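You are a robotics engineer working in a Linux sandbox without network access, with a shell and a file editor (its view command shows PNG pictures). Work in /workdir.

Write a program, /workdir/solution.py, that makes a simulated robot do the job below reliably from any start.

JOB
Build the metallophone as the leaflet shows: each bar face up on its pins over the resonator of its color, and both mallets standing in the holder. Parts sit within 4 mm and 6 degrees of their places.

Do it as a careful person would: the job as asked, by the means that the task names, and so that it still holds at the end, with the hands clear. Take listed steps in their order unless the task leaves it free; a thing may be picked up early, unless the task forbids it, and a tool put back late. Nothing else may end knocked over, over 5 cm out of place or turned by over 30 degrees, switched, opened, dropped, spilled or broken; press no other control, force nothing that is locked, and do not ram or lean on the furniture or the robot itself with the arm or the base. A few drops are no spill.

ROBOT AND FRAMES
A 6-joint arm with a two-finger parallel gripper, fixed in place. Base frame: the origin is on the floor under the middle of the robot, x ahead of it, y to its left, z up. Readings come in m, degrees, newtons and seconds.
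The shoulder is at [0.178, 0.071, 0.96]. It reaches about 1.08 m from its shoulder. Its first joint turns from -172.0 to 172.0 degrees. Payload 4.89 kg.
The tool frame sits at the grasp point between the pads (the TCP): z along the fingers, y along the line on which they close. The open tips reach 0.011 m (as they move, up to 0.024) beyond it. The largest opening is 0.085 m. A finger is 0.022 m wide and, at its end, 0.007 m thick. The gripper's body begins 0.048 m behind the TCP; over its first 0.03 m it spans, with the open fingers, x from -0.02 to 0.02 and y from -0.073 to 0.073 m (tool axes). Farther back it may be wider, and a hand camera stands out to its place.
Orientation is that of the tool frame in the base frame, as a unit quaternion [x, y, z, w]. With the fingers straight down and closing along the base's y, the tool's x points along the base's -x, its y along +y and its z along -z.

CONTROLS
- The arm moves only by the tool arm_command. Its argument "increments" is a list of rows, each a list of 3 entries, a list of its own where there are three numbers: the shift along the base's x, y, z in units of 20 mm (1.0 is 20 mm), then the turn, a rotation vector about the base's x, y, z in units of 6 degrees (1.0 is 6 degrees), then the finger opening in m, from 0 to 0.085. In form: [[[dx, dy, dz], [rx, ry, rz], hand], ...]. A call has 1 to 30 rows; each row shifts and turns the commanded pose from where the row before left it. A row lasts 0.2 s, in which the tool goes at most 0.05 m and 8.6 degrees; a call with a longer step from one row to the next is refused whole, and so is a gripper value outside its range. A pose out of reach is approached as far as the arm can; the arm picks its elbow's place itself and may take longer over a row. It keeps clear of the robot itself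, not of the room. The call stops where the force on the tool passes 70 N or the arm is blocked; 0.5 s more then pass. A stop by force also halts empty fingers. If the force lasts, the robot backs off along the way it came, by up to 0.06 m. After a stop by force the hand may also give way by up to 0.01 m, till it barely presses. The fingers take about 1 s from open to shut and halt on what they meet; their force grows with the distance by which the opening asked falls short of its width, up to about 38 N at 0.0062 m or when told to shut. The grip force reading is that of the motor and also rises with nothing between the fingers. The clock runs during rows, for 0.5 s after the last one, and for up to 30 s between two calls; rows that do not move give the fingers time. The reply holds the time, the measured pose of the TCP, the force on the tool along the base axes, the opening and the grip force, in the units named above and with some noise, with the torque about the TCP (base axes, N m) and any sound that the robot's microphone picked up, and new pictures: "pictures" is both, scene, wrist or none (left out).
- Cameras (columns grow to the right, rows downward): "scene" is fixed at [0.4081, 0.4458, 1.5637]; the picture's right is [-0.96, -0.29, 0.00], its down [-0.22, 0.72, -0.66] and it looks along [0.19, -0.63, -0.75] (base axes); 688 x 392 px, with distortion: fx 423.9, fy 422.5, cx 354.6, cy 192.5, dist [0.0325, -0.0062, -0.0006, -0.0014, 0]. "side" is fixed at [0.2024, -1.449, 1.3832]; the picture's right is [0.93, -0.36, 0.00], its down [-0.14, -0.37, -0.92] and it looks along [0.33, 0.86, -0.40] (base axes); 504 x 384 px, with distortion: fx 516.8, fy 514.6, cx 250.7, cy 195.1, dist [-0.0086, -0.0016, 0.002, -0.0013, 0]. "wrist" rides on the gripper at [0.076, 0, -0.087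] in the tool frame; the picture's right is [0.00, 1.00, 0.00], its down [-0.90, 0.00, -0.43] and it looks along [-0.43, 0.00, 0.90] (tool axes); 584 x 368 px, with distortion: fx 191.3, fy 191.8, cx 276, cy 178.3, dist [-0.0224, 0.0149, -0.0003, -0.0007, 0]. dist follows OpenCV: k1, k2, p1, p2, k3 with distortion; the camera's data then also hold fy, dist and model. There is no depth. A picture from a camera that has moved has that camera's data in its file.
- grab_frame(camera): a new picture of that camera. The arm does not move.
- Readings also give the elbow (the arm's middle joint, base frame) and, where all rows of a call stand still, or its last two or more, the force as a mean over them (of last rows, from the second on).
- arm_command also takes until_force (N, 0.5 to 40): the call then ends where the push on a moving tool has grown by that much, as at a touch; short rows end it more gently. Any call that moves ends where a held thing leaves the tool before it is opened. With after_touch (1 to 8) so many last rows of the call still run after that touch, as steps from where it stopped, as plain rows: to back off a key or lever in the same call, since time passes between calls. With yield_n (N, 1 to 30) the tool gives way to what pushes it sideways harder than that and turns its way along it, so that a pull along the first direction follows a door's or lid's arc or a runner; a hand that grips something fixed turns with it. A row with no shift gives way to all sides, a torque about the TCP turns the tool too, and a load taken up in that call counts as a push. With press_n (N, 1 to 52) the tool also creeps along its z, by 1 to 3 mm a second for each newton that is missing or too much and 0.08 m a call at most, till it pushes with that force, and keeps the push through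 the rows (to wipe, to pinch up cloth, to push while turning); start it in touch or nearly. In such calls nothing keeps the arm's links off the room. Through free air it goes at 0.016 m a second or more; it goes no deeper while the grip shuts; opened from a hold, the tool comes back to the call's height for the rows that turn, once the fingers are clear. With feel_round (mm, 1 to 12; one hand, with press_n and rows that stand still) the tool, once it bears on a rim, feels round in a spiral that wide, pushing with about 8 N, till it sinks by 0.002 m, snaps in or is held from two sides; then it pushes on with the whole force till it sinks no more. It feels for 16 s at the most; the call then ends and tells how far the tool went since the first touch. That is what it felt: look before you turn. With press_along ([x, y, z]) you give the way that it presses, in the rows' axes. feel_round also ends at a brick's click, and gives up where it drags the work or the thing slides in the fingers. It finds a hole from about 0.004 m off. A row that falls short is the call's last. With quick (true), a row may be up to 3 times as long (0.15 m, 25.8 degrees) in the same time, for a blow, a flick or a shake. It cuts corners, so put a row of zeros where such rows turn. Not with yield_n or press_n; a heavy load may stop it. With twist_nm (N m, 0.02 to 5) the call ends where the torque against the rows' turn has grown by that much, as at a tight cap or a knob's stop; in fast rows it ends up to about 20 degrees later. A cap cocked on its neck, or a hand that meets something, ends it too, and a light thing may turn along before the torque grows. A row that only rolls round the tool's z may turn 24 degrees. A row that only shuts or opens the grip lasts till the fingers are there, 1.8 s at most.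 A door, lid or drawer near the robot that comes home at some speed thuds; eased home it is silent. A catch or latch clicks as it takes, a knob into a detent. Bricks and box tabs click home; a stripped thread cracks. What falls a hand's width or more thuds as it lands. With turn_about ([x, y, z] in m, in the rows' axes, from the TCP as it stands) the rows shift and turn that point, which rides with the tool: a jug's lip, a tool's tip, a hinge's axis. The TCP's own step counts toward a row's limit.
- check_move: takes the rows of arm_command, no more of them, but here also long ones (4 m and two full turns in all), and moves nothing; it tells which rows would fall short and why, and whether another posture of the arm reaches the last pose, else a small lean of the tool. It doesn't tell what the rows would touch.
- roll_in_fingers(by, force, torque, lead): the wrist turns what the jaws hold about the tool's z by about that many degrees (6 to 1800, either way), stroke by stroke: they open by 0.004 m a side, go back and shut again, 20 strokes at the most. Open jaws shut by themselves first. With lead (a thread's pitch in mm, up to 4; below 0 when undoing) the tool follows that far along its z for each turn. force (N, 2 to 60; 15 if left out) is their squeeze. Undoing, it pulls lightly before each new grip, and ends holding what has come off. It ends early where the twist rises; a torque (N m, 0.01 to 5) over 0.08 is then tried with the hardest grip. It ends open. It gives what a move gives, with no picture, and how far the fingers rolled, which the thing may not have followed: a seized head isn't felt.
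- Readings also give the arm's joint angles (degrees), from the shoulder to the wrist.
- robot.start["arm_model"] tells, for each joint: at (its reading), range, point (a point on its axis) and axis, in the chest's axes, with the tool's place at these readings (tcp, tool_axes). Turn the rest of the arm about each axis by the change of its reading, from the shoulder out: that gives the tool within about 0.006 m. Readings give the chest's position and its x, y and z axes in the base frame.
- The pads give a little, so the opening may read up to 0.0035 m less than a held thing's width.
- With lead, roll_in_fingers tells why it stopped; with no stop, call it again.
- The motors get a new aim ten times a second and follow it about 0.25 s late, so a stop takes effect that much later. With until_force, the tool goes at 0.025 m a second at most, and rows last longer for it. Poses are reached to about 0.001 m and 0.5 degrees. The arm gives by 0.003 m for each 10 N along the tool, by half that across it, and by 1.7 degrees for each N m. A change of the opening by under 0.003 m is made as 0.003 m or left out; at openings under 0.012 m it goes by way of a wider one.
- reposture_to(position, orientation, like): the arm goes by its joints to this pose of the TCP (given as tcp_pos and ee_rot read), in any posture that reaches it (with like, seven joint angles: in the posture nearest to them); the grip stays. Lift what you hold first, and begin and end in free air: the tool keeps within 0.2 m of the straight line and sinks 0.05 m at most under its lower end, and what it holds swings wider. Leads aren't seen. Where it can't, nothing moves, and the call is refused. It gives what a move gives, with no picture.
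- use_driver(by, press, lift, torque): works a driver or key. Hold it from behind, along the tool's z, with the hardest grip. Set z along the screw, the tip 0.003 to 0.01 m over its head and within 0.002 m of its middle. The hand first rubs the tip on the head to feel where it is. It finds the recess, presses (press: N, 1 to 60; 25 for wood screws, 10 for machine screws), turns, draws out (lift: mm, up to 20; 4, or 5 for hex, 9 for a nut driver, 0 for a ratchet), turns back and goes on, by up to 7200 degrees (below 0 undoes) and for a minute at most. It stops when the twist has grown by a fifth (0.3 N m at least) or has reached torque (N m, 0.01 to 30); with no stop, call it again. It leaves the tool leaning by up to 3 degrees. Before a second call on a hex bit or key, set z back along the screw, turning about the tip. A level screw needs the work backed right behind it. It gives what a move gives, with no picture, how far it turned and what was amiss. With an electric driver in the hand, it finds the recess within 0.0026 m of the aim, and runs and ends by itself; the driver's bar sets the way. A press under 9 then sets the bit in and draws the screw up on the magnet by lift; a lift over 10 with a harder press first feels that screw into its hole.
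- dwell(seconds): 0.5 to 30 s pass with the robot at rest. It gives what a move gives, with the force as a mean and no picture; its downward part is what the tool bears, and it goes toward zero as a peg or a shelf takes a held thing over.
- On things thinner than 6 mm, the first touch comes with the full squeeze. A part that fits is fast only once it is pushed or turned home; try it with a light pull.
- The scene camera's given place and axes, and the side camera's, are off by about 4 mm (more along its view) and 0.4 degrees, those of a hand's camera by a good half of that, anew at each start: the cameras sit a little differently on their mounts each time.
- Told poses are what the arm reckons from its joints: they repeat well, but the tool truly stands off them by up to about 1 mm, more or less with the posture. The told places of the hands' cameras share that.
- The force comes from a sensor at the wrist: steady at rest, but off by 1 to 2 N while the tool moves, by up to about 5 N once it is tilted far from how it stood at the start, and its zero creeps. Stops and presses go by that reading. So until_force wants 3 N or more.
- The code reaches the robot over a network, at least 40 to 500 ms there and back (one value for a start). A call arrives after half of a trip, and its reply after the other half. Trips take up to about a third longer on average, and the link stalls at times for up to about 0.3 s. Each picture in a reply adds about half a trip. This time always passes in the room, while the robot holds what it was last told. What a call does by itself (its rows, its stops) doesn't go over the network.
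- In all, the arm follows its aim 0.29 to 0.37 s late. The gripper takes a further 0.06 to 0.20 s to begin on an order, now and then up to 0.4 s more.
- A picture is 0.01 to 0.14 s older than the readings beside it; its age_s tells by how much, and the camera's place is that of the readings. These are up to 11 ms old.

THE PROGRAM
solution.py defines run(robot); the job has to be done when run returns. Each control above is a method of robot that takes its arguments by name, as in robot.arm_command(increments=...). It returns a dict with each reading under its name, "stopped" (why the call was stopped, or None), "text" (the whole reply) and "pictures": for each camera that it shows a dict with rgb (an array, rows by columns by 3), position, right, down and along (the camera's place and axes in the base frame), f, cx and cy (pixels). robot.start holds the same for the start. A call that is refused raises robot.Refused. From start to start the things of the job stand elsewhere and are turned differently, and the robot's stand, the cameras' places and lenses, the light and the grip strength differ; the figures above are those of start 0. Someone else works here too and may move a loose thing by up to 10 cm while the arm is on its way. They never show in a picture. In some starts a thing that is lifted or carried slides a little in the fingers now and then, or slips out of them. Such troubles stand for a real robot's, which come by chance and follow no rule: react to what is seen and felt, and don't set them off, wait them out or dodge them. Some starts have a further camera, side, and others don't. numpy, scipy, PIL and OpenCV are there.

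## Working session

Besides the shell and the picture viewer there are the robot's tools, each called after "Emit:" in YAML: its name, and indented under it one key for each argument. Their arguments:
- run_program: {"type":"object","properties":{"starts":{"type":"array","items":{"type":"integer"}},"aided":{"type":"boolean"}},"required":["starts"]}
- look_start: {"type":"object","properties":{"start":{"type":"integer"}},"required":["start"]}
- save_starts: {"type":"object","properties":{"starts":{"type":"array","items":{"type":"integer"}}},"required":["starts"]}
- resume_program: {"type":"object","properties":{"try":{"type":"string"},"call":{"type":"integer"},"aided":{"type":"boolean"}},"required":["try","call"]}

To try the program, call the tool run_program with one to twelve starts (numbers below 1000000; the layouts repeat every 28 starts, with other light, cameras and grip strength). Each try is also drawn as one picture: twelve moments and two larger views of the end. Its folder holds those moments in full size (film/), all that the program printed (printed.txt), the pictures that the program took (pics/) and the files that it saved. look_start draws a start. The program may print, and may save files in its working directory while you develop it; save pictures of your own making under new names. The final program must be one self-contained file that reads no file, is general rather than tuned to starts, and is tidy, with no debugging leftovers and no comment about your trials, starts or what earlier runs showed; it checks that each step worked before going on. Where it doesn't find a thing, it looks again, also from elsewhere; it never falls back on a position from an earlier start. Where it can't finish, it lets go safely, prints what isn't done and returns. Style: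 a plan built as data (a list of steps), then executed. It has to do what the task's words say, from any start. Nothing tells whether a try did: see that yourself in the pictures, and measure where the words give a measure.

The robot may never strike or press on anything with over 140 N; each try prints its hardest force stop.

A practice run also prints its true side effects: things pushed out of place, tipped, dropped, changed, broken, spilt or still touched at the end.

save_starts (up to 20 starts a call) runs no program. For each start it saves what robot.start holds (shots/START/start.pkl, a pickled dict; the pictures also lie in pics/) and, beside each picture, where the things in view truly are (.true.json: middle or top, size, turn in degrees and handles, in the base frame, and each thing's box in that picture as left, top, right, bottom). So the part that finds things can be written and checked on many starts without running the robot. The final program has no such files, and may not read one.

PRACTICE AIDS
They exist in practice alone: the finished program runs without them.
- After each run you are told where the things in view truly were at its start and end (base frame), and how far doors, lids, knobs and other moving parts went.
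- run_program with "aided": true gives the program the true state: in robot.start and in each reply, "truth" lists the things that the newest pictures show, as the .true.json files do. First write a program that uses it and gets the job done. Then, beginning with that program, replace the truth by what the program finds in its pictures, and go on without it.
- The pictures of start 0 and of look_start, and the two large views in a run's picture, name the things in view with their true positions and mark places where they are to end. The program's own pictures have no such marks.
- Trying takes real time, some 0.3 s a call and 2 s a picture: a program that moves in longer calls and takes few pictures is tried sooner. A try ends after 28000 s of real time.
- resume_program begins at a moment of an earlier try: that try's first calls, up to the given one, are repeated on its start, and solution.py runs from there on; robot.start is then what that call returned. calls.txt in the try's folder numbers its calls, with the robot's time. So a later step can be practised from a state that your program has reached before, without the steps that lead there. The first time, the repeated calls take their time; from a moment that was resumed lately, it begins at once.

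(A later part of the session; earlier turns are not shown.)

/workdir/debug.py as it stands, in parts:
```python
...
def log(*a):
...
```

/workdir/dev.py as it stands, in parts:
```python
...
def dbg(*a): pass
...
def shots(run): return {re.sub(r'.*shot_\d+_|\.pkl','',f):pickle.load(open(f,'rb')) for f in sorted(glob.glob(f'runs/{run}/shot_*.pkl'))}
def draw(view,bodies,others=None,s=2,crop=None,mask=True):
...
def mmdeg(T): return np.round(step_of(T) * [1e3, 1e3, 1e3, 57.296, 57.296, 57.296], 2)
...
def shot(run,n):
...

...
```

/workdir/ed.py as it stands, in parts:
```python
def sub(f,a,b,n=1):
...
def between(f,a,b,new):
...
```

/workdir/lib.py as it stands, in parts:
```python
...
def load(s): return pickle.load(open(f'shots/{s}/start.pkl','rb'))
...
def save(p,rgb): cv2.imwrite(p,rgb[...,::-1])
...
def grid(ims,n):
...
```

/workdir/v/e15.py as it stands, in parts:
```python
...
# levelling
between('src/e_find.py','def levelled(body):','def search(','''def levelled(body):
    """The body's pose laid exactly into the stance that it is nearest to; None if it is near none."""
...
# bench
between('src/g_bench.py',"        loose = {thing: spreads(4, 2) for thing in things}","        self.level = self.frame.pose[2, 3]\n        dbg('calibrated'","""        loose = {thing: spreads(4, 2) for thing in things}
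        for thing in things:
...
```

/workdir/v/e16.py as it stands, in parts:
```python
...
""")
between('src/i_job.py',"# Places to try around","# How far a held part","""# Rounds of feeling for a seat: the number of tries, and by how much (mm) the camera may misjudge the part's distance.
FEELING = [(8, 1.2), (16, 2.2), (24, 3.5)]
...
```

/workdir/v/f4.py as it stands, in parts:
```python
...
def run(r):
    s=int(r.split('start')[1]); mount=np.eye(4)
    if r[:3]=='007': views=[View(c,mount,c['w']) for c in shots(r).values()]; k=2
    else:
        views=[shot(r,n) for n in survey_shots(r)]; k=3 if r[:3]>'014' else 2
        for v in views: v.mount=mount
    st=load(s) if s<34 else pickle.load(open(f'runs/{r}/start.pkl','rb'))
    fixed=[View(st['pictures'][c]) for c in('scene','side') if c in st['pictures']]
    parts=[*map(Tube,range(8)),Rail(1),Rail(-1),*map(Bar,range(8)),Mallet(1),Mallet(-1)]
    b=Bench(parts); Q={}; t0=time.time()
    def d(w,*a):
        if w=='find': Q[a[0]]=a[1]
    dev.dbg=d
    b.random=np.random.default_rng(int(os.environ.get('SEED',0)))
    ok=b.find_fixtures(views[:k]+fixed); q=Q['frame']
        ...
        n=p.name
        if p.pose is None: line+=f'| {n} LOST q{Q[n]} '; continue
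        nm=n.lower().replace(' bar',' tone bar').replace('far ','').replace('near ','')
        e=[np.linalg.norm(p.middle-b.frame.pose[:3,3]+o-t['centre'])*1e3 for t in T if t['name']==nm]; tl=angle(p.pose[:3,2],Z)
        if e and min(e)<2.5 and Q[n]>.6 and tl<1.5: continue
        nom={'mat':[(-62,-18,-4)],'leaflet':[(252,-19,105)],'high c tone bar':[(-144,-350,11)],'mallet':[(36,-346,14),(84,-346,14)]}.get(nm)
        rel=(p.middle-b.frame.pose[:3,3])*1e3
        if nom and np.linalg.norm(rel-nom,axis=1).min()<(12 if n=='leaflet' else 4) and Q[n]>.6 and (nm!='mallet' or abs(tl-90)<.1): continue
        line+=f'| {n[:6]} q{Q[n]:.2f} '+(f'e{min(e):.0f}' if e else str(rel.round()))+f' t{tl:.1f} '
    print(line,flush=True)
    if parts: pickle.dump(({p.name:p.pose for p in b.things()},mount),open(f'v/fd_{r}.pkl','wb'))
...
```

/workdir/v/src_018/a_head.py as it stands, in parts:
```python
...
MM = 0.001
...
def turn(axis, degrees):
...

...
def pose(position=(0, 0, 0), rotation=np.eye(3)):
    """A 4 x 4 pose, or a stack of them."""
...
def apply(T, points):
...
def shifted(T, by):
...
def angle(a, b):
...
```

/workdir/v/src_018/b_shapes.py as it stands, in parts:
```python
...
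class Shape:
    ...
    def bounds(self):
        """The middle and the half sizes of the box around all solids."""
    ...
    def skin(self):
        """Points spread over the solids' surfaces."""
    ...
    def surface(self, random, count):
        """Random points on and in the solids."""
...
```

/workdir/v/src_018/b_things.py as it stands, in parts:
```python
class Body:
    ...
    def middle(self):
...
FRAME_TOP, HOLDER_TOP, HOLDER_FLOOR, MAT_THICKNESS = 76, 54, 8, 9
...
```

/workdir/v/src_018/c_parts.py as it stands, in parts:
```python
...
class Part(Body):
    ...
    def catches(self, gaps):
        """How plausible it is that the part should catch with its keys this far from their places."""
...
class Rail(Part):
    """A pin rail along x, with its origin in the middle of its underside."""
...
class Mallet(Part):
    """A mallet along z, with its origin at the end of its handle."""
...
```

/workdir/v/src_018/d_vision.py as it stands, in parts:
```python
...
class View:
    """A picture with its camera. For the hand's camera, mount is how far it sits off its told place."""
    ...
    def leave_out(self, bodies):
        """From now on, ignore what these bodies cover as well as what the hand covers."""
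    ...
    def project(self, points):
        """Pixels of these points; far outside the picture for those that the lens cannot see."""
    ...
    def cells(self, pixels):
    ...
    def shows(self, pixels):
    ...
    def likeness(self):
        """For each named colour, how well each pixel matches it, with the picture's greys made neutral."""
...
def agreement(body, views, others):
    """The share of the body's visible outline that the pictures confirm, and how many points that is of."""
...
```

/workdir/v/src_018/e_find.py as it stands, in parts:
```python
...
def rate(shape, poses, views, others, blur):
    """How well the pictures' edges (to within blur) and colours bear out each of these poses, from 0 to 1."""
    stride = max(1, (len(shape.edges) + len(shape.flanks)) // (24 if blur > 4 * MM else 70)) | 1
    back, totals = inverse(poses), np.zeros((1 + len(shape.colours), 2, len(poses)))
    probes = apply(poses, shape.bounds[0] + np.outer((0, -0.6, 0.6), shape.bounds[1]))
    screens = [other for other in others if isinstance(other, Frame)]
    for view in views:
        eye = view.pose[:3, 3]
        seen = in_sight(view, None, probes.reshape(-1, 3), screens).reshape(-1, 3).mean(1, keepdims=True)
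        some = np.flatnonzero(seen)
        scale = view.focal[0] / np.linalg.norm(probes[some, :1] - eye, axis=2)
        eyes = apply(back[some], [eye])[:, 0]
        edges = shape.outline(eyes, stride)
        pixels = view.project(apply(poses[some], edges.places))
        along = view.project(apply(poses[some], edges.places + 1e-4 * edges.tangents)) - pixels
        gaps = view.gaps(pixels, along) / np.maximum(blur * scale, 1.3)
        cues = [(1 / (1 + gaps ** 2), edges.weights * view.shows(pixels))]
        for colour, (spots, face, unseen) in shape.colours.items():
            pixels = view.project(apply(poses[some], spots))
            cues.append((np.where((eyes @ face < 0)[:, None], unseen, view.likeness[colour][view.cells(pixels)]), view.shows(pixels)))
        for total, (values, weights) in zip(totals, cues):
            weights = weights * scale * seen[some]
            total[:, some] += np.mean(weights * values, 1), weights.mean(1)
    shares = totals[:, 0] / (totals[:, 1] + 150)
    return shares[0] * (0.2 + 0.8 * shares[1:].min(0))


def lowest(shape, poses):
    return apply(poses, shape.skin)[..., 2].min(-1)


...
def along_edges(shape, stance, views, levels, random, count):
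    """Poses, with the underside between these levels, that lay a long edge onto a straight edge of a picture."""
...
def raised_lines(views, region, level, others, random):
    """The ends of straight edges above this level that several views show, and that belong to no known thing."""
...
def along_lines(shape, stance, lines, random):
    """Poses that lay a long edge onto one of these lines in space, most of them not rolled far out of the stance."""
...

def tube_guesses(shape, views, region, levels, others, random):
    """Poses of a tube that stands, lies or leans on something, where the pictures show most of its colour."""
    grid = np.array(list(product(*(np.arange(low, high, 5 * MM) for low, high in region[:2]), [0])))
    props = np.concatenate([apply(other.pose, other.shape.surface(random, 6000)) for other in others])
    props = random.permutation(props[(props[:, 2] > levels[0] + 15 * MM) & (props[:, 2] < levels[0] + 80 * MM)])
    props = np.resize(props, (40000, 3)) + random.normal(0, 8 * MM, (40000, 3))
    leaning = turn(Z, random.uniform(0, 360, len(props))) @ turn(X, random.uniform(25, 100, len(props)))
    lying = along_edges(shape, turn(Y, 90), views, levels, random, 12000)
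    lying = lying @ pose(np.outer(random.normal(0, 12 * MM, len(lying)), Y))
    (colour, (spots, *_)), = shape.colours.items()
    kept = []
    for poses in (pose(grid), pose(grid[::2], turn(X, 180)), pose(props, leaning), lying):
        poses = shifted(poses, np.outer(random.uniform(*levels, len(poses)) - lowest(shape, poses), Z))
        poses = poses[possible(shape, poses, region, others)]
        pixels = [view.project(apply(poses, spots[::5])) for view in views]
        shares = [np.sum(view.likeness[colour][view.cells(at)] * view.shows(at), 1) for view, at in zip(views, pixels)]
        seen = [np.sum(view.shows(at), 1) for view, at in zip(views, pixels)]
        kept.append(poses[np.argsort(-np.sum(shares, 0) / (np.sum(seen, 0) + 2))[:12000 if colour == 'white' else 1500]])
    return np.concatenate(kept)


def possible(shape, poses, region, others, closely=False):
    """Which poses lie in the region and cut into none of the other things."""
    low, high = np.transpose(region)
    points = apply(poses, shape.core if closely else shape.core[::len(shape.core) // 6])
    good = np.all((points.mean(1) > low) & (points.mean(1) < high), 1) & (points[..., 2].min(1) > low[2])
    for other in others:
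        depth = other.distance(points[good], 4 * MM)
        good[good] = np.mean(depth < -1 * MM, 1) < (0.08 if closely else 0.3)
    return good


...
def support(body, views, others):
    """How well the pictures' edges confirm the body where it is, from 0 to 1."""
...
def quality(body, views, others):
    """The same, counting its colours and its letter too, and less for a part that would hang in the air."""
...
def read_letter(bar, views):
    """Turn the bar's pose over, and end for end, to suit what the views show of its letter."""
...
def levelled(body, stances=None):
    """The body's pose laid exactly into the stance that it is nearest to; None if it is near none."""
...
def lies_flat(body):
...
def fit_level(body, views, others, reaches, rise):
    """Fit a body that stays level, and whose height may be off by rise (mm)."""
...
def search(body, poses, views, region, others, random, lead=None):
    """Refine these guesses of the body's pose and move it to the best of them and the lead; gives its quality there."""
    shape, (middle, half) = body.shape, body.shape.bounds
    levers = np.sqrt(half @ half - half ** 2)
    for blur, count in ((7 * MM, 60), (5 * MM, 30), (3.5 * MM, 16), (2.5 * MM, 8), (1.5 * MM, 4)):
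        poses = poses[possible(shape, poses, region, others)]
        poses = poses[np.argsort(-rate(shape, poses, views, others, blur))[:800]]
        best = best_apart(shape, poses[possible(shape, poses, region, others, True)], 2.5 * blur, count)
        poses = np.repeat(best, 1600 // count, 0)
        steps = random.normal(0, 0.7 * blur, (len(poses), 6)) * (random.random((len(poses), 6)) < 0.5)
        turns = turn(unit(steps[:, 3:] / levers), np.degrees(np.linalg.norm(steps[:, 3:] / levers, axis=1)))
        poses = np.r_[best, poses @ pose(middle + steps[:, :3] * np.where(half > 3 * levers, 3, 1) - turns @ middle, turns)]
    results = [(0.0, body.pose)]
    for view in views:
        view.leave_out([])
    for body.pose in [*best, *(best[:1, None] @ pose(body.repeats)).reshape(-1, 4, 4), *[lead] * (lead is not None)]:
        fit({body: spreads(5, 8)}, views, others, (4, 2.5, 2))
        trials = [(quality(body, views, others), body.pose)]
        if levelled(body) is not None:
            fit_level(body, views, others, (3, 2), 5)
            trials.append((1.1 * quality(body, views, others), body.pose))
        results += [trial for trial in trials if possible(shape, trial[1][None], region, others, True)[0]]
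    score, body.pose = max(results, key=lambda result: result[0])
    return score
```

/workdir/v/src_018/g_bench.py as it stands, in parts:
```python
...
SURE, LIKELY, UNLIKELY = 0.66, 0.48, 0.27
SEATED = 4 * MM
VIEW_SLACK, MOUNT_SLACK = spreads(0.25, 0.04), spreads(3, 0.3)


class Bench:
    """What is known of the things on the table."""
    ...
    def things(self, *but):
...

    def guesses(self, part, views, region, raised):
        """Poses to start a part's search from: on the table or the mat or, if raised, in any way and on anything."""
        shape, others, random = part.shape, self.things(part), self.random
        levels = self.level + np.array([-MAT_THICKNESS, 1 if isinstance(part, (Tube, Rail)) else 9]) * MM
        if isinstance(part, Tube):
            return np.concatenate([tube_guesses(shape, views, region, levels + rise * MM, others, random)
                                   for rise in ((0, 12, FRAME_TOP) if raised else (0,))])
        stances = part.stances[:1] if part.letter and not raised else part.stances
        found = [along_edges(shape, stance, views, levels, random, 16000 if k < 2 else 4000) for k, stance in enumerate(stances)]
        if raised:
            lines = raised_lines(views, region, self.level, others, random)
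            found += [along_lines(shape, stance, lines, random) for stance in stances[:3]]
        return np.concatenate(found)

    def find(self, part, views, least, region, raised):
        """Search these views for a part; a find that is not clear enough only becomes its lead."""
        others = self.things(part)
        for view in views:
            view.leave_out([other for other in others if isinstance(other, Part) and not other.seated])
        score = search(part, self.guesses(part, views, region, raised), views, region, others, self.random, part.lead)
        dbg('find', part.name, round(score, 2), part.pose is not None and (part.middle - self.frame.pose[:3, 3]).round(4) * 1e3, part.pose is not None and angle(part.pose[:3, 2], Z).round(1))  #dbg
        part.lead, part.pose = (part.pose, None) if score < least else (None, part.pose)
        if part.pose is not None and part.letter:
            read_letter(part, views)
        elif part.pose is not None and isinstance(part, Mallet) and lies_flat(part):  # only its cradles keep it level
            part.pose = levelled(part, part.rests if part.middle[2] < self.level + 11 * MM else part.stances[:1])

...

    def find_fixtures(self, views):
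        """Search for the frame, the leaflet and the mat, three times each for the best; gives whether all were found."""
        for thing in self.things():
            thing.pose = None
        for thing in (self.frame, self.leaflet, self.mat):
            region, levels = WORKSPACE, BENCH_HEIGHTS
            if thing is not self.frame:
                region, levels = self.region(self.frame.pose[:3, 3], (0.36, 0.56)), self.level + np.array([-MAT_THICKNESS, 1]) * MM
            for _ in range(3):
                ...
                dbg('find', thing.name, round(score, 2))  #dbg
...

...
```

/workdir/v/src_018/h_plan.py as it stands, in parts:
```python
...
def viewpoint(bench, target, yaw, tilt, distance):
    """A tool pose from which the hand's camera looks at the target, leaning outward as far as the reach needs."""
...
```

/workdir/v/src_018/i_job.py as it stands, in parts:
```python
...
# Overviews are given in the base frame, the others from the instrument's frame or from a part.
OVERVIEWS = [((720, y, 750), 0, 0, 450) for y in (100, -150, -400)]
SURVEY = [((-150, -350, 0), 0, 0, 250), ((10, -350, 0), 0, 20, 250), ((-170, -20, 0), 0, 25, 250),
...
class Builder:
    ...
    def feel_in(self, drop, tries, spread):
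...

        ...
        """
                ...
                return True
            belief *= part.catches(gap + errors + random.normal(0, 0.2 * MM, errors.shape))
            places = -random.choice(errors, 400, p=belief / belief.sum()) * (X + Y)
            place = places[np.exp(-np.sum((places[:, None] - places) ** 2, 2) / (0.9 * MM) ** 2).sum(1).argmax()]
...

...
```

```bash
cd /workdir && wc runs/018_start41/printed.txt; tail -4 runs/018_start41/calls.txt | cut -c1-200; ls -la --time-style=full-iso runs/018_start41/{log.txt,shot_012_12.pkl,printed.txt,film.png,shot_000_0.pkl} runs/018_start32/{shot_000_0.pkl,shot_012_12.pkl,shot_013_13.pkl,shot_014_14.pkl,film.png}  runs/018_start{45,37,66,50}/{shot_000_0.pkl,film.png}; grep -c find runs/018_start41/log.txt; grep find runs/018_start41/log.txt | tail -32; free -m; cat debug.py
```

```text
0 0 0 runs/018_start41/printed.txt
21 60.2 s arm_command
22 61.2 s arm_command
23 63.2 s arm_command
24 64.3 s arm_command
-rw-r--r-- 1 agent agent 1848490 1970-01-01 00:00:00.000000000 +0000 runs/018_start32/film.png
-rw-r--r-- 1 agent agent  645554 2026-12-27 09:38:09.241753567 +0000 runs/018_start32/shot_000_0.pkl
-rw-r--r-- 1 agent agent  646150 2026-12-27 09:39:36.050859617 +0000 runs/018_start32/shot_012_12.pkl
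-rw-r--r-- 1 agent agent  646150 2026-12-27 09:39:39.662983011 +0000 runs/018_start32/shot_013_13.pkl
-rw-r--r-- 1 agent agent  649625 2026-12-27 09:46:38.262415336 +0000 runs/018_start32/shot_014_14.pkl
-rw-r--r-- 1 agent agent 1739015 1970-01-01 00:00:00.000000000 +0000 runs/018_start37/film.png
-rw-r--r-- 1 agent agent  645554 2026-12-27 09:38:08.408448211 +0000 runs/018_start37/shot_000_0.pkl
-rw-r--r-- 1 agent agent 1549693 1970-01-01 00:00:00.000000000 +0000 runs/018_start41/film.png
-rw-r--r-- 1 agent agent    4122 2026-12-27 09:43:38.059482437 +0000 runs/018_start41/log.txt
-rw-r--r-- 1 agent agent       0 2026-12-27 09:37:30.221188177 +0000 runs/018_start41/printed.txt
-rw-r--r-- 1 agent agent  645554 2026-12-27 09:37:31.089271298 +0000 runs/018_start41/shot_000_0.pkl
-rw-r--r-- 1 agent agent  646150 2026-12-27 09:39:11.586478539 +0000 runs/018_start41/shot_012_12.pkl
-rw-r--r-- 1 agent agent 1744016 1970-01-01 00:00:00.000000000 +0000 runs/018_start45/film.png
-rw-r--r-- 1 agent agent  645554 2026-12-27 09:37:30.604925152 +0000 runs/018_start45/shot_000_0.pkl
-rw-r--r-- 1 agent agent 1821841 1970-01-01 00:00:00.000000000 +0000 runs/018_start50/film.png
-rw-r--r-- 1 agent agent  645554 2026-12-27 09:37:30.860391064 +0000 runs/018_start50/shot_000_0.pkl
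-rw-r--r-- 1 agent agent 1768943 1970-01-01 00:00:00.000000000 +0000 runs/018_start66/film.png
-rw-r--r-- 1 agent agent  645554 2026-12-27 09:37:31.556355302 +0000 runs/018_start66/shot_000_0.pkl
30
STEP find the parts
find frame 0.76
find frame 0.76
find frame 0.76
find leaflet 0.63
find leaflet 0.63
find leaflet 0.63
find mat 0.84
find mat 0.84
find mat 0.84
find low C bar 0.93 [-31.6 312.   10.6] 0.0
find D bar 1.02 [-200.7  312.6    8.9] 0.0
find E bar 0.83 [ 80.6 312.5   9.6] 0.0
find F bar 0.97 [-144.1  312.3    9.7] 0.0
find G bar 1.13 [-199.8 -348.2   11. ] 0.0
find A bar 0.89 [ 24.3 312.1  10.4] 0.0
find B bar 0.86 [-88.3 311.5  11.6] 0.0
find high C bar 1.04 [-143.5 -347.9   11.7] 0.0
find far pin rail 0.75 [-190.   -18.4   16.8] 0.0
find near pin rail 0.81 [-134.9  -18.1   17.3] 0.0
find far mallet 0.88 [  84.3 -345.4   15.2] 90.0
find near mallet 0.74 [  36.4 -345.8   15.5] 90.0
find red resonator 0.84 [ -21.6 -314.1   39.1] 0.0
find orange resonator 0.68 [ -81.6 -374.2   34.6] 0.0
find yellow resonator 0.72 [ -21.3 -434.5   30. ] 0.0
find green resonator 0.82 [ -81.6 -253.9   29. ] 0.0
find blue resonator 0.82 [ -81.7 -434.2   25.5] 0.0
find purple resonator 0.76 [ -21.1 -374.3   21.7] 0.0
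find pink resonator 0.81 [ -81.7 -314.    19.9] 0.0
find white resonator 0.58 [-256.8 -165.1    7. ] 81.9
               total        used        free      shared  buff/cache   available
Mem:            3984         354        3344          13         513        3630
Swap:              0           0           0


import pickle, time
np.set_printoptions(precision=4, suppress=True, linewidth=200)
_N = [0, 0]; _B = []
def log(*a):
    with open('log.txt', 'a') as f: print(*a, file=f)
def mmdeg(T): return np.round(step_of(T) * [1e3, 1e3, 1e3, 57.296, 57.296, 57.296], 2)
def dbg(what, *a):
    if what == 'picture':
        arm, view, picture = a
        c = dict(picture); c['w'] = min(arm.width, OPEN); c['mount'] = arm.mount.copy(); c['truth'] = arm.reply.get('truth')
        view.n = _N[0]
        import gc
        if not _B: _B.extend(o for o in gc.get_objects() if type(o).__name__ == 'Builder' and hasattr(o, 'bench'))
        if _B: b = _B[0]; c['state'] = dict(poses={t.name: t.pose for t in b.bench.things()}, seated=[p.name for p in b.bench.parts if p.seated], level=b.bench.level, in_hand=b.in_hand if b.hold else None, part=b.part and b.part.name)
        pickle.dump(c, open(f'shot_{_N[0]:03d}_{_N[0]}.pkl', 'wb')); _N[0] += 1
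    elif what == 'sent':
        arm, rows, o = a; r = arm.reply; _N[1] += 1
        log(f"   c{_N[1]} t={r['time_s']:.1f} n={len(rows)} p={np.round(arm.pose[:3,3]*1e3,1)} f={r['ft_force']} w={r['gripper_width']*1e3:.1f} g={r['grasp_force']}", o or '', r['stopped'] or '', r.get('sound') or '', f'pic{_N[0]}' if 'pictures' in o else '')
    else:
        log(what, *a)
```

```bash
cd /workdir && export OMP_NUM_THREADS=1; for s in 32 45 37 66 50; do echo $s $(grep -m1 -n 'STEP fit' runs/018_start$s/log.txt | cut -d: -f1) $(sed '/STEP fit/q' runs/018_start$s/log.txt | grep -c pic) $(sed '/STEP fit/q' runs/018_start$s/log.txt | grep -E '^find (white|.* 0\.[0-5])' | cut -c6-70 | tr '\n' ';'); done; cat > v/q3.py <<'E'
from dev import *
import dev,sys,time,resource
r=sys.argv[1]
n=int(re.findall(r'pic(\d+)',open(f'runs/{r}/log.txt').read().split('calibrated')[0])[-1])
views=[shot(r,k) for k in range(1,n+1)]
b=Bench([*map(Tube,range(8)),Rail(1),Rail(-1),*map(Bar,range(8)),Mallet(1),Mallet(-1)])
P,mount=pickle.load(open(f'v/fd_{r}.pkl','rb'))
for t in [b.frame,b.mat,b.leaflet]+b.parts: t.pose=P.get(t.name)
b.level=b.frame.pose[2,3]
for v in views: v.mount=mount
W=b.parts[7]; W.pose=None; others=b.things()
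true=b.frame.pose@pose(np.array(eval(sys.argv[2]))*MM+[0,0,.019])
for view in views: view.leave_out([o for o in others if isinstance(o,Part)])
print([rate(W.shape,true[None],views,others,bl*MM).round(2) for bl in (7,5,3.5,2.5,1.5)])
region=b.region(b.frame.pose[:3,3],(.36,.56))
for raised in (False,True):
    t0=time.time(); g=b.guesses(W,views,region,raised); t1=time.time(); g=g[possible(W.shape,g,region,others)]
    s=rate(W.shape,g,views,others,7*MM); o=np.argsort(-s)
    d=np.linalg.norm(apply(g,[W.shape.bounds[0]])[:,0]-apply(true,[W.shape.bounds[0]])[0],axis=1)
    near=(d<.008)&(g[:,2,2]>.9)
    print(len(g),near.sum(),np.flatnonzero(near[o])[:10],s[o][[0,10,100,800]].round(2),s[near].max() if near.any() else 0,round(t1-t0),round(time.time()-t1),resource.getrusage(0).ru_maxrss//1000)
    print((g[o[:800:100],:3,3]-b.frame.pose[:3,3]).round(3).tolist())
for v in views: v.leave_out([])
W.pose=true; fit_level(W,views,others,(3,2),5); print(quality(W,views,others),support(W,views,others),mmdeg(inverse(true)@W.pose))
save('v/a.png',grid([draw(v,[W],others,s=1,mask=False) for v in views if agreement(W,[v],others)[1]>5][:6],3))
E
python v/q3.py 014_start3 '(-22,-254,19)'
```

```text
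32 86 13 low C bar 1.01 [-31.7 312.3 10.1] 0.0;D bar 1.07 [-200.2 312.6 9.8] 0.0;E bar 0.91 [ 81.1 312.4 9.7] 0.0;F bar 1.06 [-143.9 312.5 10.2] 0.0;G bar 1.07 [-200.8 -348.6 10.9] 0.0;A bar 0.96 [ 24.9 312.4 9.7] 0.0;B bar 0.93 [-88.2 312.3 10.8] 0.0;high C bar 0.95 [-144.4 -348.7 10.9] 0.0;far pin rail 0.85 [-190.4 -17.8 16.3] 0.0;near pin rail 0.84 [-135.3 -17.8 16.1] 0.0;red resonator 0.77 [ -31.3 -309.6 39.5] 0.0;orange resonator 0.68 [ -82.4 -374.8 34.8] 0.0;yellow resonator 0.59 [ -21.9 -435.7 30. ] 0.0;green resonator 0.79 [-141.4 -245.3 29.3] 0.0;blue resonator 0.77 [ -88.9 -446.3 23.6] 0.0;purple resonator 0.69 [ -22.2 -375. 22.6] 0.0;pink resonator 0.44 [ 134.3 -162.5 13.5] 67.8;white resonator 0.65 [ -22.4 -254.5 18.9] 0.0;yellow resonator 0.6 [ -22. -435.6 30.1] 0.0;pink resonator 0.5 [ 137. -160.7 11.2] 52.0;white resonator 0.65 [ -22.4 -254.5 18.9] 0.0;yellow resonator 0.61 [ -22. -435.6 30.1] 0.0;pink resonator 0.53 [ 135.9 -160.8 11.3] 55.8;white resonator 0.65 [ -22.4 -254.5 18.9] 0.0;pink resonator 0.52 [ 135.7 -160.8 11.2] 56.3;
45 78 12 low C bar 0.99 [-31.1 312.5 10.6] 0.0;D bar 1.15 [-199.6 312.2 11.4] 0.0;E bar 0.79 [ 81.2 312.5 9.9] 0.0;F bar 1.05 [-143.6 312.2 11.3] 0.0;G bar 0.93 [-198.9 -347.6 12. ] 0.0;A bar 0.89 [ 25. 312.4 10.6] 0.0;B bar 0.98 [-87.5 312.3 11. ] 0.0;high C bar 0.86 [-143.8 -347.6 12.6] 0.0;far pin rail 0.8 [-252.5 -2.4 0.5] 90.0;near pin rail 0.51 [-143. -16.1 10.1] 90.0;red resonator 0.71 [ -21.9 -314. 39.7] 0.0;orange resonator 0.72 [-190.1 -222.7 35.6] 0.0;yellow resonator 0.68 [ -22.1 -433.4 31.5] 0.0;green resonator 0.77 [ -81.8 -254. 29.6] 0.0;blue resonator 0.77 [ -72.8 -337.8 26.1] 0.0;purple resonator 0.75 [ -21.1 -258. 23. ] 0.0;pink resonator 0.77 [-180.5 -116.9 20.7] 0.0;white resonator 0.41 [ 135.6 -115.8 15. ]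 157.5;near pin rail 0.51 [-143. -18.2 9.9] 90.0;white resonator 0.58 [ 135. -116.9 10.1] 60.7;near pin rail 0.76 [-134.9 -17.7 17.6] 0.0;white resonator 0.58 [ 135. -116.9 10.1] 60.2;
37 78 13 low C bar 1.09 [-31.7 313.2 10. ] 0.0;D bar 1.08 [-200.5 313.2 9.7] 0.0;E bar 0.93 [ 80.6 313.3 9.9] 0.0;F bar 1.12 [-144.1 313. 10.1] 0.0;A bar 1.0 [ 24.6 313.1 9.8] 0.0;B bar 0.97 [-88.1 312.9 10.4] 0.0;high C bar 1.08 [-144.1 -348.8 10.6] 0.0;far pin rail 0.86 [-135.4 -17.9 16.1] 0.0;near pin rail 0.91 [-190.6 -17.9 16.3] 0.0;red resonator 0.86 [107.5 -68.1 39.3] 0.0;orange resonator 0.75 [ -82.4 -374.6 35.4] 0.0;yellow resonator 0.71 [ -22.2 -435.1 30.9] 0.0;green resonator 0.85 [ -82.1 -254.3 29.2] 0.0;blue resonator 0.81 [ -82.5 -434.8 26. ] 0.0;purple resonator 0.81 [ -22.1 -374.8 22.7] 0.0;pink resonator 0.83 [-140.1 -448.5 19.6] 0.0;white resonator 0.79 [ -33.2 -306.5 19. ] 0.0;
66 78 13 low C bar 1.07 [-31.3 312.8 9.6] 0.0;D bar 1.08 [-200.3 313. 9.2] 0.0;E bar 0.91 [ 80.9 312.6 10.1] 0.0;F bar 1.15 [-143.9 312.9 9.4] 0.0;G bar 1.19 [-199.8 -347.9 11.6] 0.0;A bar 1.01 [ 25.3 312.8 9.2] 0.0;B bar 0.98 [-87.9 312.8 9.8] 0.0;high C bar 1.09 [-143.7 -347.8 11.7] 0.0;far pin rail 0.89 [-135. -17.8 16.3] 0.0;red resonator 0.89 [ -27.9 -327. 40. ] 0.0;orange resonator 0.8 [ -81.7 -374. 35.5] 0.0;yellow resonator 0.9 [ -21.6 -434.3 31.5] 0.0;green resonator 0.91 [ -11.9 -252.9 29.6] 0.0;blue resonator 0.85 [ -81.6 -434.4 26.1] 0.0;purple resonator 0.86 [ -21.5 -374.2 23.1] 0.0;pink resonator 0.9 [-186.8 -232.9 20.7] 0.0;white resonator 0.81 [-136.8 -243.8 19.4] 0.0;
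50 78 13 low C bar 1.11 [-31.9 312.2 10.9] 0.0;D bar 1.03 [-200. 312. 11.4] 0.0;E bar 0.98 [ 81. 312.4 10.2] 0.0;F bar 1.06 [-143.9 311.8 11.4] 0.0;G bar 1.2 [-213.7 -352.9 11.4] 0.0;A bar 1.06 [ 24.5 312.3 10.3] 0.0;B bar 0.99 [-88.3 312. 11.1] 0.0;high C bar 1.12 [-143.5 -348.8 11.2] 0.0;far pin rail 0.89 [-135.1 -18. 16.8] 0.0;near pin rail 0.82 [-190.1 -18. 17. ] 0.0;red resonator 0.89 [ -21.6 -314.5 39.8] 0.0;orange resonator 0.82 [ -81.5 -374.7 35.3] 0.0;yellow resonator 0.85 [ -21.3 -435. 31.4] 0.0;blue resonator 0.85 [ -91.4 -427. 26.4] 0.0;purple resonator 0.85 [ -21.4 -374.8 23. ] 0.0;pink resonator 0.92 [-121.8 -241.5 20.4] 0.0;white resonator 0.88 [ -21.7 -254.4 19.1] 0.0;
[array([0.41]), array([0.38]), array([0.35]), array([0.32]), array([0.31])]
44353 5 [ 284 2012 2033 2303 2533] [0.51 0.45 0.41 0.35] 0.381947905367709 2 3 606
[[0.166, -0.112, 0.012], [-0.197, 0.039, 0.015], [-0.204, -0.03, 0.025], [0.236, -0.189, 0.022], [-0.192, -0.02, 0.015], [0.245, -0.205, 0.023], [0.257, -0.21, 0.031], [0.249, 0.074, 0.014]]
132402 4 [ 7444  8465  8506 11966] [0.57 0.54 0.5  0.44] 0.3214860167606283 4 9 1227
[[0.179, 0.106, 0.046], [0.139, -0.07, 0.086], [0.166, 0.069, 0.09], [0.141, -0.005, 0.092], [0.195, -0.115, 0.115], [0.168, 0.036, 0.087], [0.165, -0.1, 0.114], [0.156, -0.17, 0.017]]
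0.632915047928707 0.7142990332157902 [-0.03  0.09  0.65  0.02 -0.    1.25]
```

```bash
cd /workdir && export OMP_NUM_THREADS=1 && python - <<'E'
from ed import *
sub('src/e_find.py','''    stride = max(1, (len(shape.edges)''','''    if len(poses) > 3000:
        return np.concatenate([rate(shape, some, views, others, blur) for some in np.array_split(poses, 2)])
    stride = max(1, (len(shape.edges)''')
sub('src/e_find.py','''    return apply(poses, shape.skin)[..., 2].min(-1)
''','''    return np.min(poses[..., 2, :3] @ shape.skin.T, -1) + poses[..., 2, 3]
''')
between('src/e_find.py','def tube_guesses(','def possible(','''def tube_guesses(shape, views, region, levels, others, random, upright):
    """Poses of a tube that stands or, unless upright, lies or leans, where the pictures show most of its colour."""
    grid = np.array(list(product(*(np.arange(low, high, 5 * MM) for low, high in region[:2]), [0])))
    groups, kept = [pose(grid)], []
    if not upright:
        props = np.concatenate([apply(other.pose, other.shape.surface(random, 6000)) for other in others])
        props = random.permutation(props[(props[:, 2] > levels[0] + 15 * MM) & (props[:, 2] < levels[0] + 80 * MM)])
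        leaning = turn(Z, random.uniform(0, 360, 40000)) @ turn(X, random.uniform(25, 100, 40000))
        lying = along_edges(shape, turn(Y, 90), views, levels, random, 12000)
        groups += [pose(grid[::2], turn(X, 180)), pose(np.resize(props, (40000, 3)) + random.normal(0, 8 * MM, (40000, 3)), leaning),
                   lying @ pose(np.outer(random.normal(0, 12 * MM, len(lying)), Y))]
    (colour, (spots, *_)), = shape.colours.items()
    for poses in groups:
        poses = shifted(poses, np.outer(random.uniform(*levels, len(poses)) - lowest(shape, poses), Z))
        poses = poses[possible(shape, poses, region, others)]
        pixels = [view.project(apply(poses, spots[::5])) for view in views]
        shares = [np.sum(view.likeness[colour][view.cells(at)] * view.shows(at), 1) for view, at in zip(views, pixels)]
        seen = [np.sum(view.shows(at), 1) for view, at in zip(views, pixels)]
        kept.append(poses[np.argsort(-np.sum(shares, 0) / (np.sum(seen, 0) + 2))[:8000 if colour == 'white' else 1500]])
    return np.concatenate(kept)


''')
between('src/g_bench.py','    def guesses(','    def find_fixtures(','''    def guesses(self, part, views, region, scope):
        """Poses to start a part's search from."""
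        shape, others, random = part.shape, self.things(part), self.random
        levels = self.level + np.array([-MAT_THICKNESS, 1 if isinstance(part, (Tube, Rail)) else 9]) * MM
        if isinstance(part, Tube):
            return np.concatenate([tube_guesses(shape, views, region, levels + rise * MM, others, random, scope == USUAL)
                                   for rise in ((0, 12, FRAME_TOP) if scope >= RAISED else (0,))])
        stances = part.stances[:1] if scope == USUAL else part.stances
        found = [along_edges(shape, stance, views, levels, random, 16000 if k < 2 else 4000) for k, stance in enumerate(stances)]
        if scope >= RAISED:
            lines = raised_lines(views, region, self.level, others, random)
            found += [along_lines(shape, stance, lines, random) for stance in stances[:3]]
        return np.concatenate(found)

    def find(self, part, views, least, region, scope):
        """Search these views for a part; a find that is not clear enough only becomes its lead."""
        others = self.things(part)
        for view in views:
            view.leave_out([other for other in others if isinstance(other, Part) and not other.seated
                            or other is self.leaflet and scope < ANYWHERE])
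        score = search(part, self.guesses(part, views, region, scope), views, region, others, self.random, part.lead)
        dbg('find', part.name, round(score, 2), part.pose is not None and (part.middle - self.frame.pose[:3, 3]).round(4) * 1e3, part.pose is not None and angle(part.pose[:3, 2], Z).round(1), scope)  #dbg
        part.lead, part.pose = (part.pose, None) if score < least else (None, part.pose)
        if part.pose is not None and part.letter:
            read_letter(part, views)
        elif part.pose is not None and isinstance(part, Mallet) and lies_flat(part):  # only its cradles keep it level
            part.pose = levelled(part, part.rests if part.middle[2] < self.level + 11 * MM else part.stances[:1])

    def find_missing(self, views, least, region=None):
        """Search for the missing parts; the plain and clear finds come first, as they rule out false ones."""
        region = region or self.region(self.frame.pose[:3, 3], (0.36, 0.56))
        for bar, scope in ((SURE, USUAL), (SURE, TOPPLED), (SURE, RAISED), ((SURE + least) / 2, USUAL), (least, ANYWHERE)):
            for part in sorted(self.missing, key=lambda part: [Bar, Rail, Mallet, Tube].index(type(part))):
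                self.find(part, views, bar, region, scope)

''')
sub('src/g_bench.py','''SEATED = 4 * MM
''','''SEATED = 4 * MM

# Scopes of a search: for a part that lies as usual, in any way, on top of something, or even in front of the leaflet's pictures.
USUAL, TOPPLED, RAISED, ANYWHERE = range(4)
''')
sub('src/i_job.py','''            belief *= part.catches(gap + errors + random.normal(0, 0.2 * MM, errors.shape))
''','''            met = gap + random.uniform(0.4, 1, (len(errors), 1)) * (place - gap) * (X + Y)  # the push bends the hand aside
            belief *= part.catches(met + errors + random.normal(0, 0.25 * MM, errors.shape))
''')
sub('v/f4.py',"st=load(s) if s<34 else pickle.load(open(f'runs/{r}/start.pkl','rb'))","st=load(s) if s<34 else dict(pictures={})")
sub('v/f4.py',"        if w=='find': Q[a[0]]=a[1]","        if w=='find': Q[a[0]]=a[1]; SC[a[0]]=a[-1]")
sub('v/f4.py',"Q={};","Q={}; SC={};")
sub('v/f4.py',"q{Q[n]:.2f} '+","q{Q[n]:.2f} s{SC[n] if SC[n] in range(4) else 0} '+")
sub('v/f4.py',"print(line,flush=True)","import resource; print(line,resource.getrusage(0).ru_maxrss//1000,flush=True)")
E
(nohup python v/f4.py 018_start32 018_start4 018_start50 014_start19 014_start3 014_start0 014_start25 007_start18 007_start20 007_start23 015_start47 > v/f4.out 2>&1 &); sleep 560; cut -c1-250 v/f4.out
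```

```text
007_start20 t=80 fq0.68>0.86 F[-0.   0.5  0.6] m[ 1.3  2.9 -1.3] | white  q0.69 s0 [ 135. -126.   11.] t58.6  332
007_start18 t=117 fq0.58>0.84 F[-0.9 -1.1 -1. ] m[ 0.5  0.7 -6.1] | white resonator LOST q0.44  391
007_start23 t=97 fq0.63>0.82 F[ 1.1 -1.  -1.1] m[-1.2  1.   0.3] | white  q0.65 s0 [128. -49.   6.] t81.9  400
014_start0 t=99 fq0.68>0.80 F[0.8 1.2 0.2] m[ 0.1  2.  -0.3] | white  q0.62 s0 [ 136. -121.   11.] t60.0  413
014_start19 t=85 fq0.69>0.77 F[-0.   1.9 -0. ] m[ 1.5 -2.1 -2.5] | white  q0.67 s0 [ -21. -254.   19.] t0.0 | G bar q0.76 s0 e2 t39.6  400
014_start25 t=106 fq0.73>0.86 F[-1.5  0.1  1.1] m[-0.1  0.7  3.2] | yellow q0.71 s3 e1 t46.2 | white  q0.83 s0 [ -15. -432.   19.] t0.0 | near p q0.73 s1 e1 t90.0  414
014_start3 t=112 fq0.70>0.77 F[-1.4  0.8 -0.4] m[ 0.6 -0.9  3. ] | white  q0.69 s0 [ -22. -254.   19.] t0.0  423
018_start41 t=83 fq0.89>0.82 F[ 1.1  0.7 -0.1] m[ 1.3  1.7 -2.2] | leafle q0.51 s0 [ 66. -21. 106.] t61.0 | white  q0.67 s1 [-259. -165.    6.] t81.9  423
015_start47 FIXTURES NOT FOUND {'frame': np.float64(0.77), 'leaflet': np.float64(0.38)}
018_start32 t=139 fq0.76>0.77 F[-1.1 -1.3 -1.5] m[-0.8  0.9  4. ] | pink r q0.53 s3 e1 t57.9 | white  q0.65 s0 [ -22. -254.   19.] t0.0  438
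```

Emit:
save_starts:
  starts: [37,41,45,47,49,50,57,66]

```text
shots/37: start.pkl, pics/000_scene.true.json, pics/000_wrist.true.json, pics/000_side.true.json
shots/41: start.pkl, pics/000_scene.true.json, pics/000_wrist.true.json, pics/000_side.true.json
shots/45: start.pkl, pics/000_scene.true.json, pics/000_wrist.true.json, pics/000_side.true.json
shots/47: start.pkl, pics/000_scene.true.json, pics/000_wrist.true.json, pics/000_side.true.json
shots/49: start.pkl, pics/000_scene.true.json, pics/000_wrist.true.json, pics/000_side.true.json
shots/50: start.pkl, pics/000_scene.true.json, pics/000_wrist.true.json, pics/000_side.true.json
shots/57: start.pkl, pics/000_scene.true.json, pics/000_wrist.true.json, pics/000_side.true.json
shots/66: start.pkl, pics/000_scene.true.json, pics/000_wrist.true.json, pics/000_side.true.json
```

```bash
cd /workdir && sleep 100; cut -c1-250 v/f4.out | tail -n +11; grep -n 'def load' -A3 lib.py
```

```text
018_start45 FIXTURES NOT FOUND {'frame': np.float64(0.8), 'leaflet': np.float64(0.4)}
018_start50 t=120 fq0.93>0.81 F[-0.9 -1.2 -3. ] m[ 1.2 -1.   1.2] | leafle q0.49 s0 [  10. -142.  114.] t60.9 | yellow q0.64 s0 e3 t0.0 | green  q0.58 s0 e1 t51.5 | white  q0.77 s0 [ -22. -255.   19.] t0.0 | far mallet LOST q0.0 | near m q0.60 s0 [ 8
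2:def load(s): return pickle.load(open(f'shots/{s}/start.pkl','rb'))
3-def truth(s):
4-    d={}
5-    import os
```

```bash
cd /workdir && export OMP_NUM_THREADS=1 && sed -i "s/st=load(s) if s<34 else dict(pictures={})/st=load(s) if os.path.exists(f'shots\/{s}') else dict(pictures={})/" v/f4.py && cat > v/q4.py <<'E'
# find rate per scope for one part: q4.py run:partindex ...
from dev import *
import dev,sys,time
def one(a):
    r,k=a.split(':'); k=int(k)
    if r[:3]=='007': views=[View(c,np.eye(4),c['w']) for c in shots(r).values()]
    else:
        n=int(re.findall(r'pic(\d+)',open(f'runs/{r}/log.txt').read().split('calibrated')[0])[-1]); views=[shot(r,k) for k in range(1,n+1)]
    b=Bench([*map(Tube,range(8)),Rail(1),Rail(-1),*map(Bar,range(8)),Mallet(1),Mallet(-1)])
    P,mount=pickle.load(open(f'v/fd_{r}.pkl','rb'))
    for t in [b.frame,b.mat,b.leaflet]+b.parts: t.pose=P.get(t.name)
    b.level=b.frame.pose[2,3]
    for v in views: v.mount=mount
    W=b.parts[k]; true=W.middle if W.pose is not None else b.frame.pose[:3,3]+[.129,-.037,.006]; out=a
    for scope in eval(os.environ.get('SC','(1,3)')):
        t0=time.time(); out+=f' | s{scope}'
        for seed in range(3):
            W.pose=W.lead=None; Q=[]; dev.dbg=lambda w,*a: Q.append(a[1])
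            b.find(W,views,0,b.region(b.frame.pose[:3,3],(.36,.56)),scope)
            out+=f' {Q[0]:.2f}'+('' if W.pose is not None and np.linalg.norm(W.middle-true)<.005 else 'X')
        out+=f' ({(time.time()-t0)/3:.0f}s)'
    print(out,flush=True)
from multiprocessing import Pool
import os
cv2.setNumThreads(1)
with Pool(2) as p: p.map(one,sys.argv[1:],1)
E
time python v/q4.py 007_start18:7 007_start23:7 007_start20:7 014_start0:7 014_start25:2 018_start32:6
```

```text
007_start23:7 | s1 0.67 0.68 0.52 (5s) | s3 0.51 0.42 0.29X (10s)
007_start18:7 | s1 0.43X 0.44X 0.45X (5s) | s3 0.47X 0.46X 0.67 (10s)
014_start0:7 | s1 0.37X 0.41X 0.47X (5s) | s3 0.34X 0.37X 0.44X (10s)
007_start20:7 | s1 0.41X 0.35X 0.41X (6s) | s3 0.58 0.70 0.71 (11s)
014_start25:2 | s1 0.36X 0.38X 0.57 (4s) | s3 0.71 0.71 0.71 (5s)
018_start32:6 | s1 0.55 0.34X 0.52 (4s) | s3 0.58 0.58 0.57 (6s)
real	2m4.275s
user	4m0.344s
sys	0m1.029s
```

```bash
cd /workdir && export OMP_NUM_THREADS=1 && sed -i "s/else 'X')/else f'X{np.linalg.norm(W.middle-true)*1e3:.0f}')/" v/q4.py && cat > v/q5.py <<'E'
from dev import *
import dev,sys,time
for a in sys.argv[1:]:
    r,k=a.split(':'); k=int(k)
    if r[:3]=='007': views=[View(c,np.eye(4),c['w']) for c in shots(r).values()]
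    else:
        n=int(re.findall(r'pic(\d+)',open(f'runs/{r}/log.txt').read().split('calibrated')[0])[-1]); views=[shot(r,k) for k in range(1,n+1)]
    b=Bench([*map(Tube,range(8)),Rail(1),Rail(-1),*map(Bar,range(8)),Mallet(1),Mallet(-1)])
    P,mount=pickle.load(open(f'v/fd_{r}.pkl','rb'))
    for t in [b.frame,b.mat,b.leaflet]+b.parts: t.pose=P.get(t.name)
    b.level=b.frame.pose[2,3]
    for v in views: v.mount=mount
    W=b.parts[k]
    if W.pose is None:
        b.find(W,views,0,b.region(b.frame.pose[:3,3]+[.129,-.037,0],(.03,.03)),3); P[W.name]=W.pose; pickle.dump((P,mount),open(f'v/fd_{r}.pkl','wb'))
    true=W.pose; mid=W.middle; others=b.things(W); region=b.region(b.frame.pose[:3,3],(.36,.56))
    for v in views: v.leave_out([])
    print(a,'q',round(quality(W,views,others),2),(mid-b.frame.pose[:3,3]).round(3))
    for mask in (1,0):
        for view in views: view.leave_out([o for o in others if isinstance(o,Part) or mask and o is b.leaflet])
        g=b.guesses(W,views,region,1); g=g[possible(W.shape,g,region,others)]
        s=rate(W.shape,g,views,others,7*MM); o=np.argsort(-s)
        d=np.linalg.norm(apply(g,[W.shape.bounds[0]])[:,0]-mid,axis=1); near=(d<.008)&(g[:,:3,2]@true[:3,2]>.9)
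        print('  ',mask,[float(rate(W.shape,true[None],views,others,bl*MM)[0].round(2)) for bl in (7,5,3.5,2.5,1.5)],len(g),(d<.012).sum(),near.sum(),np.flatnonzero(near[o])[:4],np.flatnonzero(d[o]<.012)[:4],s[o][[0,10,100,800]].round(2),'top',((g[o[:300:60],:3,3]-b.frame.pose[:3,3])*1e3).round().astype(int).tolist())
E
python v/q5.py 007_start18:7 007_start23:7 007_start20:7 014_start0:7 018_start32:6
```

```text
007_start18:7 q 0.61 [ 0.13  -0.036  0.006]
   1 [0.51, 0.44, 0.37, 0.32, 0.29] 32000 26 3 [234 237 691] [ 15  34  60 234] [0.55 0.52 0.47 0.27] top [[-206, -2, 15], [140, -33, 9], [-194, 49, 21], [-192, 52, 19], [-218, 8, 17]]
   0 [0.6, 0.52, 0.44, 0.38, 0.35] 32000 28 2 [0 2] [ 0  2 16 81] [0.57 0.53 0.47 0.39] top [[152, -38, 11], [-203, -6, 17], [-195, 13, 22], [231, -89, 15], [-196, -24, 29]]
007_start23:7 q 0.6 [ 0.128 -0.049  0.006]
   1 [0.5, 0.44, 0.35, 0.31, 0.28] 32000 33 1 [80] [ 7 28 57 63] [0.54 0.44 0.36 0.23] top [[-210, 5, 8], [-210, -25, 36], [119, -67, 11], [135, -56, 11], [130, -50, 30]]
   0 [0.58, 0.51, 0.41, 0.36, 0.33] 32000 38 3 [ 5 19 84] [ 5  6 19 30] [0.55 0.48 0.43 0.37] top [[174, 117, 34], [155, -150, 39], [242, -85, 9], [162, -179, 36], [250, -90, -7]]
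007_start20:7 q 0.65 [ 0.135 -0.126  0.011]
   1 [0.49, 0.44, 0.4, 0.36, 0.32] 32000 63 0 [] [ 7 59 75 88] [0.52 0.45 0.38 0.25] top [[-210, 2, 11], [-185, -17, 16], [-213, 11, 15], [-199, 8, 27], [-187, -81, 14]]
   0 [0.68, 0.61, 0.53, 0.48, 0.44] 32000 81 0 [] [0 3 5 6] [0.56 0.53 0.45 0.38] top [[130, -130, 38], [138, -138, 15], [125, -125, 35], [232, -63, 24], [240, -152, 20]]
014_start0:7 q 0.59 [ 0.136 -0.121  0.011]
   1 [0.38, 0.34, 0.28, 0.25, 0.24] 32000 55 0 [] [ 4  9 21 68] [0.46 0.36 0.31 0.2 ] top [[-191, -34, 21], [-205, -40, 32], [-205, -57, 19], [-191, -22, 17], [-193, -15, 16]]
   0 [0.62, 0.55, 0.48, 0.44, 0.43] 31851 68 0 [] [ 7  9 10 11] [0.46 0.41 0.36 0.31] top [[163, -223, 13], [152, -138, 11], [255, -185, 33], [121, -119, 17], [155, -222, 9]]
018_start32:6 q 0.56 [ 0.135 -0.161  0.011]
   1 [0.33, 0.29, 0.27, 0.24, 0.23] 6000 36 0 [] [0 5 6 7] [0.29 0.23 0.13 0.07] top [[130, -160, -6], [158, -162, 7], [127, -157, 7], [-205, 11, 21], [111, -138, 10]]
   0 [0.48, 0.42, 0.35, 0.32, 0.31] 6000 51 0 [] [0 1 2 3] [0.34 0.29 0.22 0.09] top [[158, -159, 11], [145, -155, 37], [125, -156, 13], [164, -145, 33], [145, -180, 39]]
```

```bash
cd /workdir && export OMP_NUM_THREADS=1 && python - <<'E'
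from ed import *
sub('src/g_bench.py','''            view.leave_out([other for other in others if isinstance(other, Part) and not other.seated
                            or other is self.leaflet and scope < ANYWHERE])
''','''            view.leave_out([other for other in others if isinstance(other, Part) and not other.seated])
''')
sub('src/g_bench.py','''
# Scopes of a search: for a part that lies as usual, in any way, on top of something, or even in front of the leaflet's pictures.
USUAL, TOPPLED, RAISED, ANYWHERE = range(4)
''','''USUAL, TOPPLED, RAISED = range(3)  # scopes of a search: for a part that lies as usual, in any way, or on top of something
''')
sub('src/g_bench.py',"((SURE + least) / 2, USUAL), (least, ANYWHERE))","((SURE + least) / 2, TOPPLED), (least, RAISED))")
sub('src/g_bench.py',"scope >= RAISED","scope == RAISED",2)
sub('src/e_find.py','''        poses = np.repeat(best, 1600 // count, 0)
        steps = random.normal(0, 0.7 * blur, (len(poses), 6)) * (random.random((len(poses), 6)) < 0.5)
''','''        poses = np.repeat(best, 2400 // count, 0)
        steps = random.normal(0, 0.7 * blur, (len(poses), 6)) * (random.random((len(poses), 6)) < 0.5)
        steps[::3, 3:] = random.normal(0, 5 * blur, steps[::3, 3:].shape)  # some leap into quite another attitude
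''')
E
sed -i "s/'(1,3)'/'(1,2)'/" v/q4.py; time python v/q4.py 007_start18:7 007_start23:7 007_start20:7 014_start0:7 014_start25:2 018_start32:6 014_start3:7 018_start41:7
```

```text
007_start23:7 | s1 0.67 0.67 0.54X168 (6s) | s2 0.49X171 0.47X5 0.68 (10s)
007_start18:7 | s1 0.67 0.67 0.66 (6s) | s2 0.30X121 0.67 0.52X151 (10s)
014_start0:7 | s1 0.62 0.62 0.63 (6s) | s2 0.43 0.49 0.50 (10s)
007_start20:7 | s1 0.69 0.70 0.67 (6s) | s2 0.66 0.56 0.59 (11s)
014_start25:2 | s1 0.70 0.71 0.71 (4s) | s2 0.70 0.71 0.71 (6s)
018_start32:6 | s1 0.60 0.59 0.60 (5s) | s2 0.60 0.60 0.59 (6s)
014_start3:7 | s1 0.39X396 0.48X412 0.41X229 (6s) | s2 0.46X413 0.34X414 0.43X257 (11s)
018_start41:7 | s1 0.71 0.70 0.71 (6s) | s2 0.19X521 0.71 0.21X521 (11s)
real	3m2.379s
user	5m53.672s
sys	0m1.259s
```

```bash
cd /workdir && export OMP_NUM_THREADS=1 && python - <<'E'
from ed import *
sub('src/g_bench.py',"((0, 12, FRAME_TOP) if scope == RAISED else (0,))","((12, FRAME_TOP) if scope == RAISED else (0,))")
sub('src/i_job.py',"OVERVIEWS = [((720, y, 750), 0, 0, 450) for y in (100, -150, -400)]","OVERVIEWS = [((950, -150, 800), 0, 30, 500)] + [((720, y, 750), 0, 0, 450) for y in (100, -150, -400)]")
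E
sed -i "s/k=3 if r\[:3\]>'014' else 2/k=4 if r[:3]>'018' else 3 if r[:3]>'014' else 2/" v/f4.py
python - <<'E'
from dev import *
b=Bench([])
for p,y,t,d in OVERVIEWS:
    for dy in (-10,10):
        T=viewpoint(b,np.multiply(p,MM),y+dy,t,d*MM); print(T[:3,3],angle(T[:3,2],-Z).round())
E
TAIL= ./build.sh; QUICK=1 python v/f4.py 018_start41 018_start45 018_start50 015_start47 | cut -c1-200
```

```text
[ 0.7542 -0.1155  1.157 ] 30.0
[ 0.7542 -0.1845  1.157 ] 30.0
[0.733  0.0977 1.1091] 0.0
[0.733  0.1023 1.1091] 0.0
[ 0.733  -0.1523  1.1091] 0.0
[ 0.733  -0.1477  1.1091] 0.0
[ 0.733  -0.4023  1.1091] 0.0
[ 0.733  -0.3977  1.1091] 0.0
1877 solution.py
018_start41 t=29 fq0.76>0.81 F[ 0.7  0.7 -2.3] m[ 1.1  0.5 -0.3]  353
015_start47 t=31 fq0.73>0.83 F[ 0.7  0.3 -0.3] m[ 1.3 -0.5 -2.8]  372
018_start45 t=30 fq0.73>0.74 F[ 0.2 -1.5  0.9] m[ 0.1 -0.2 -1.2]  364
018_start50 t=30 fq0.81>0.84 F[-0.9 -0.9 -0.1] m[ 1.6  1.3 -0.9]  376
```

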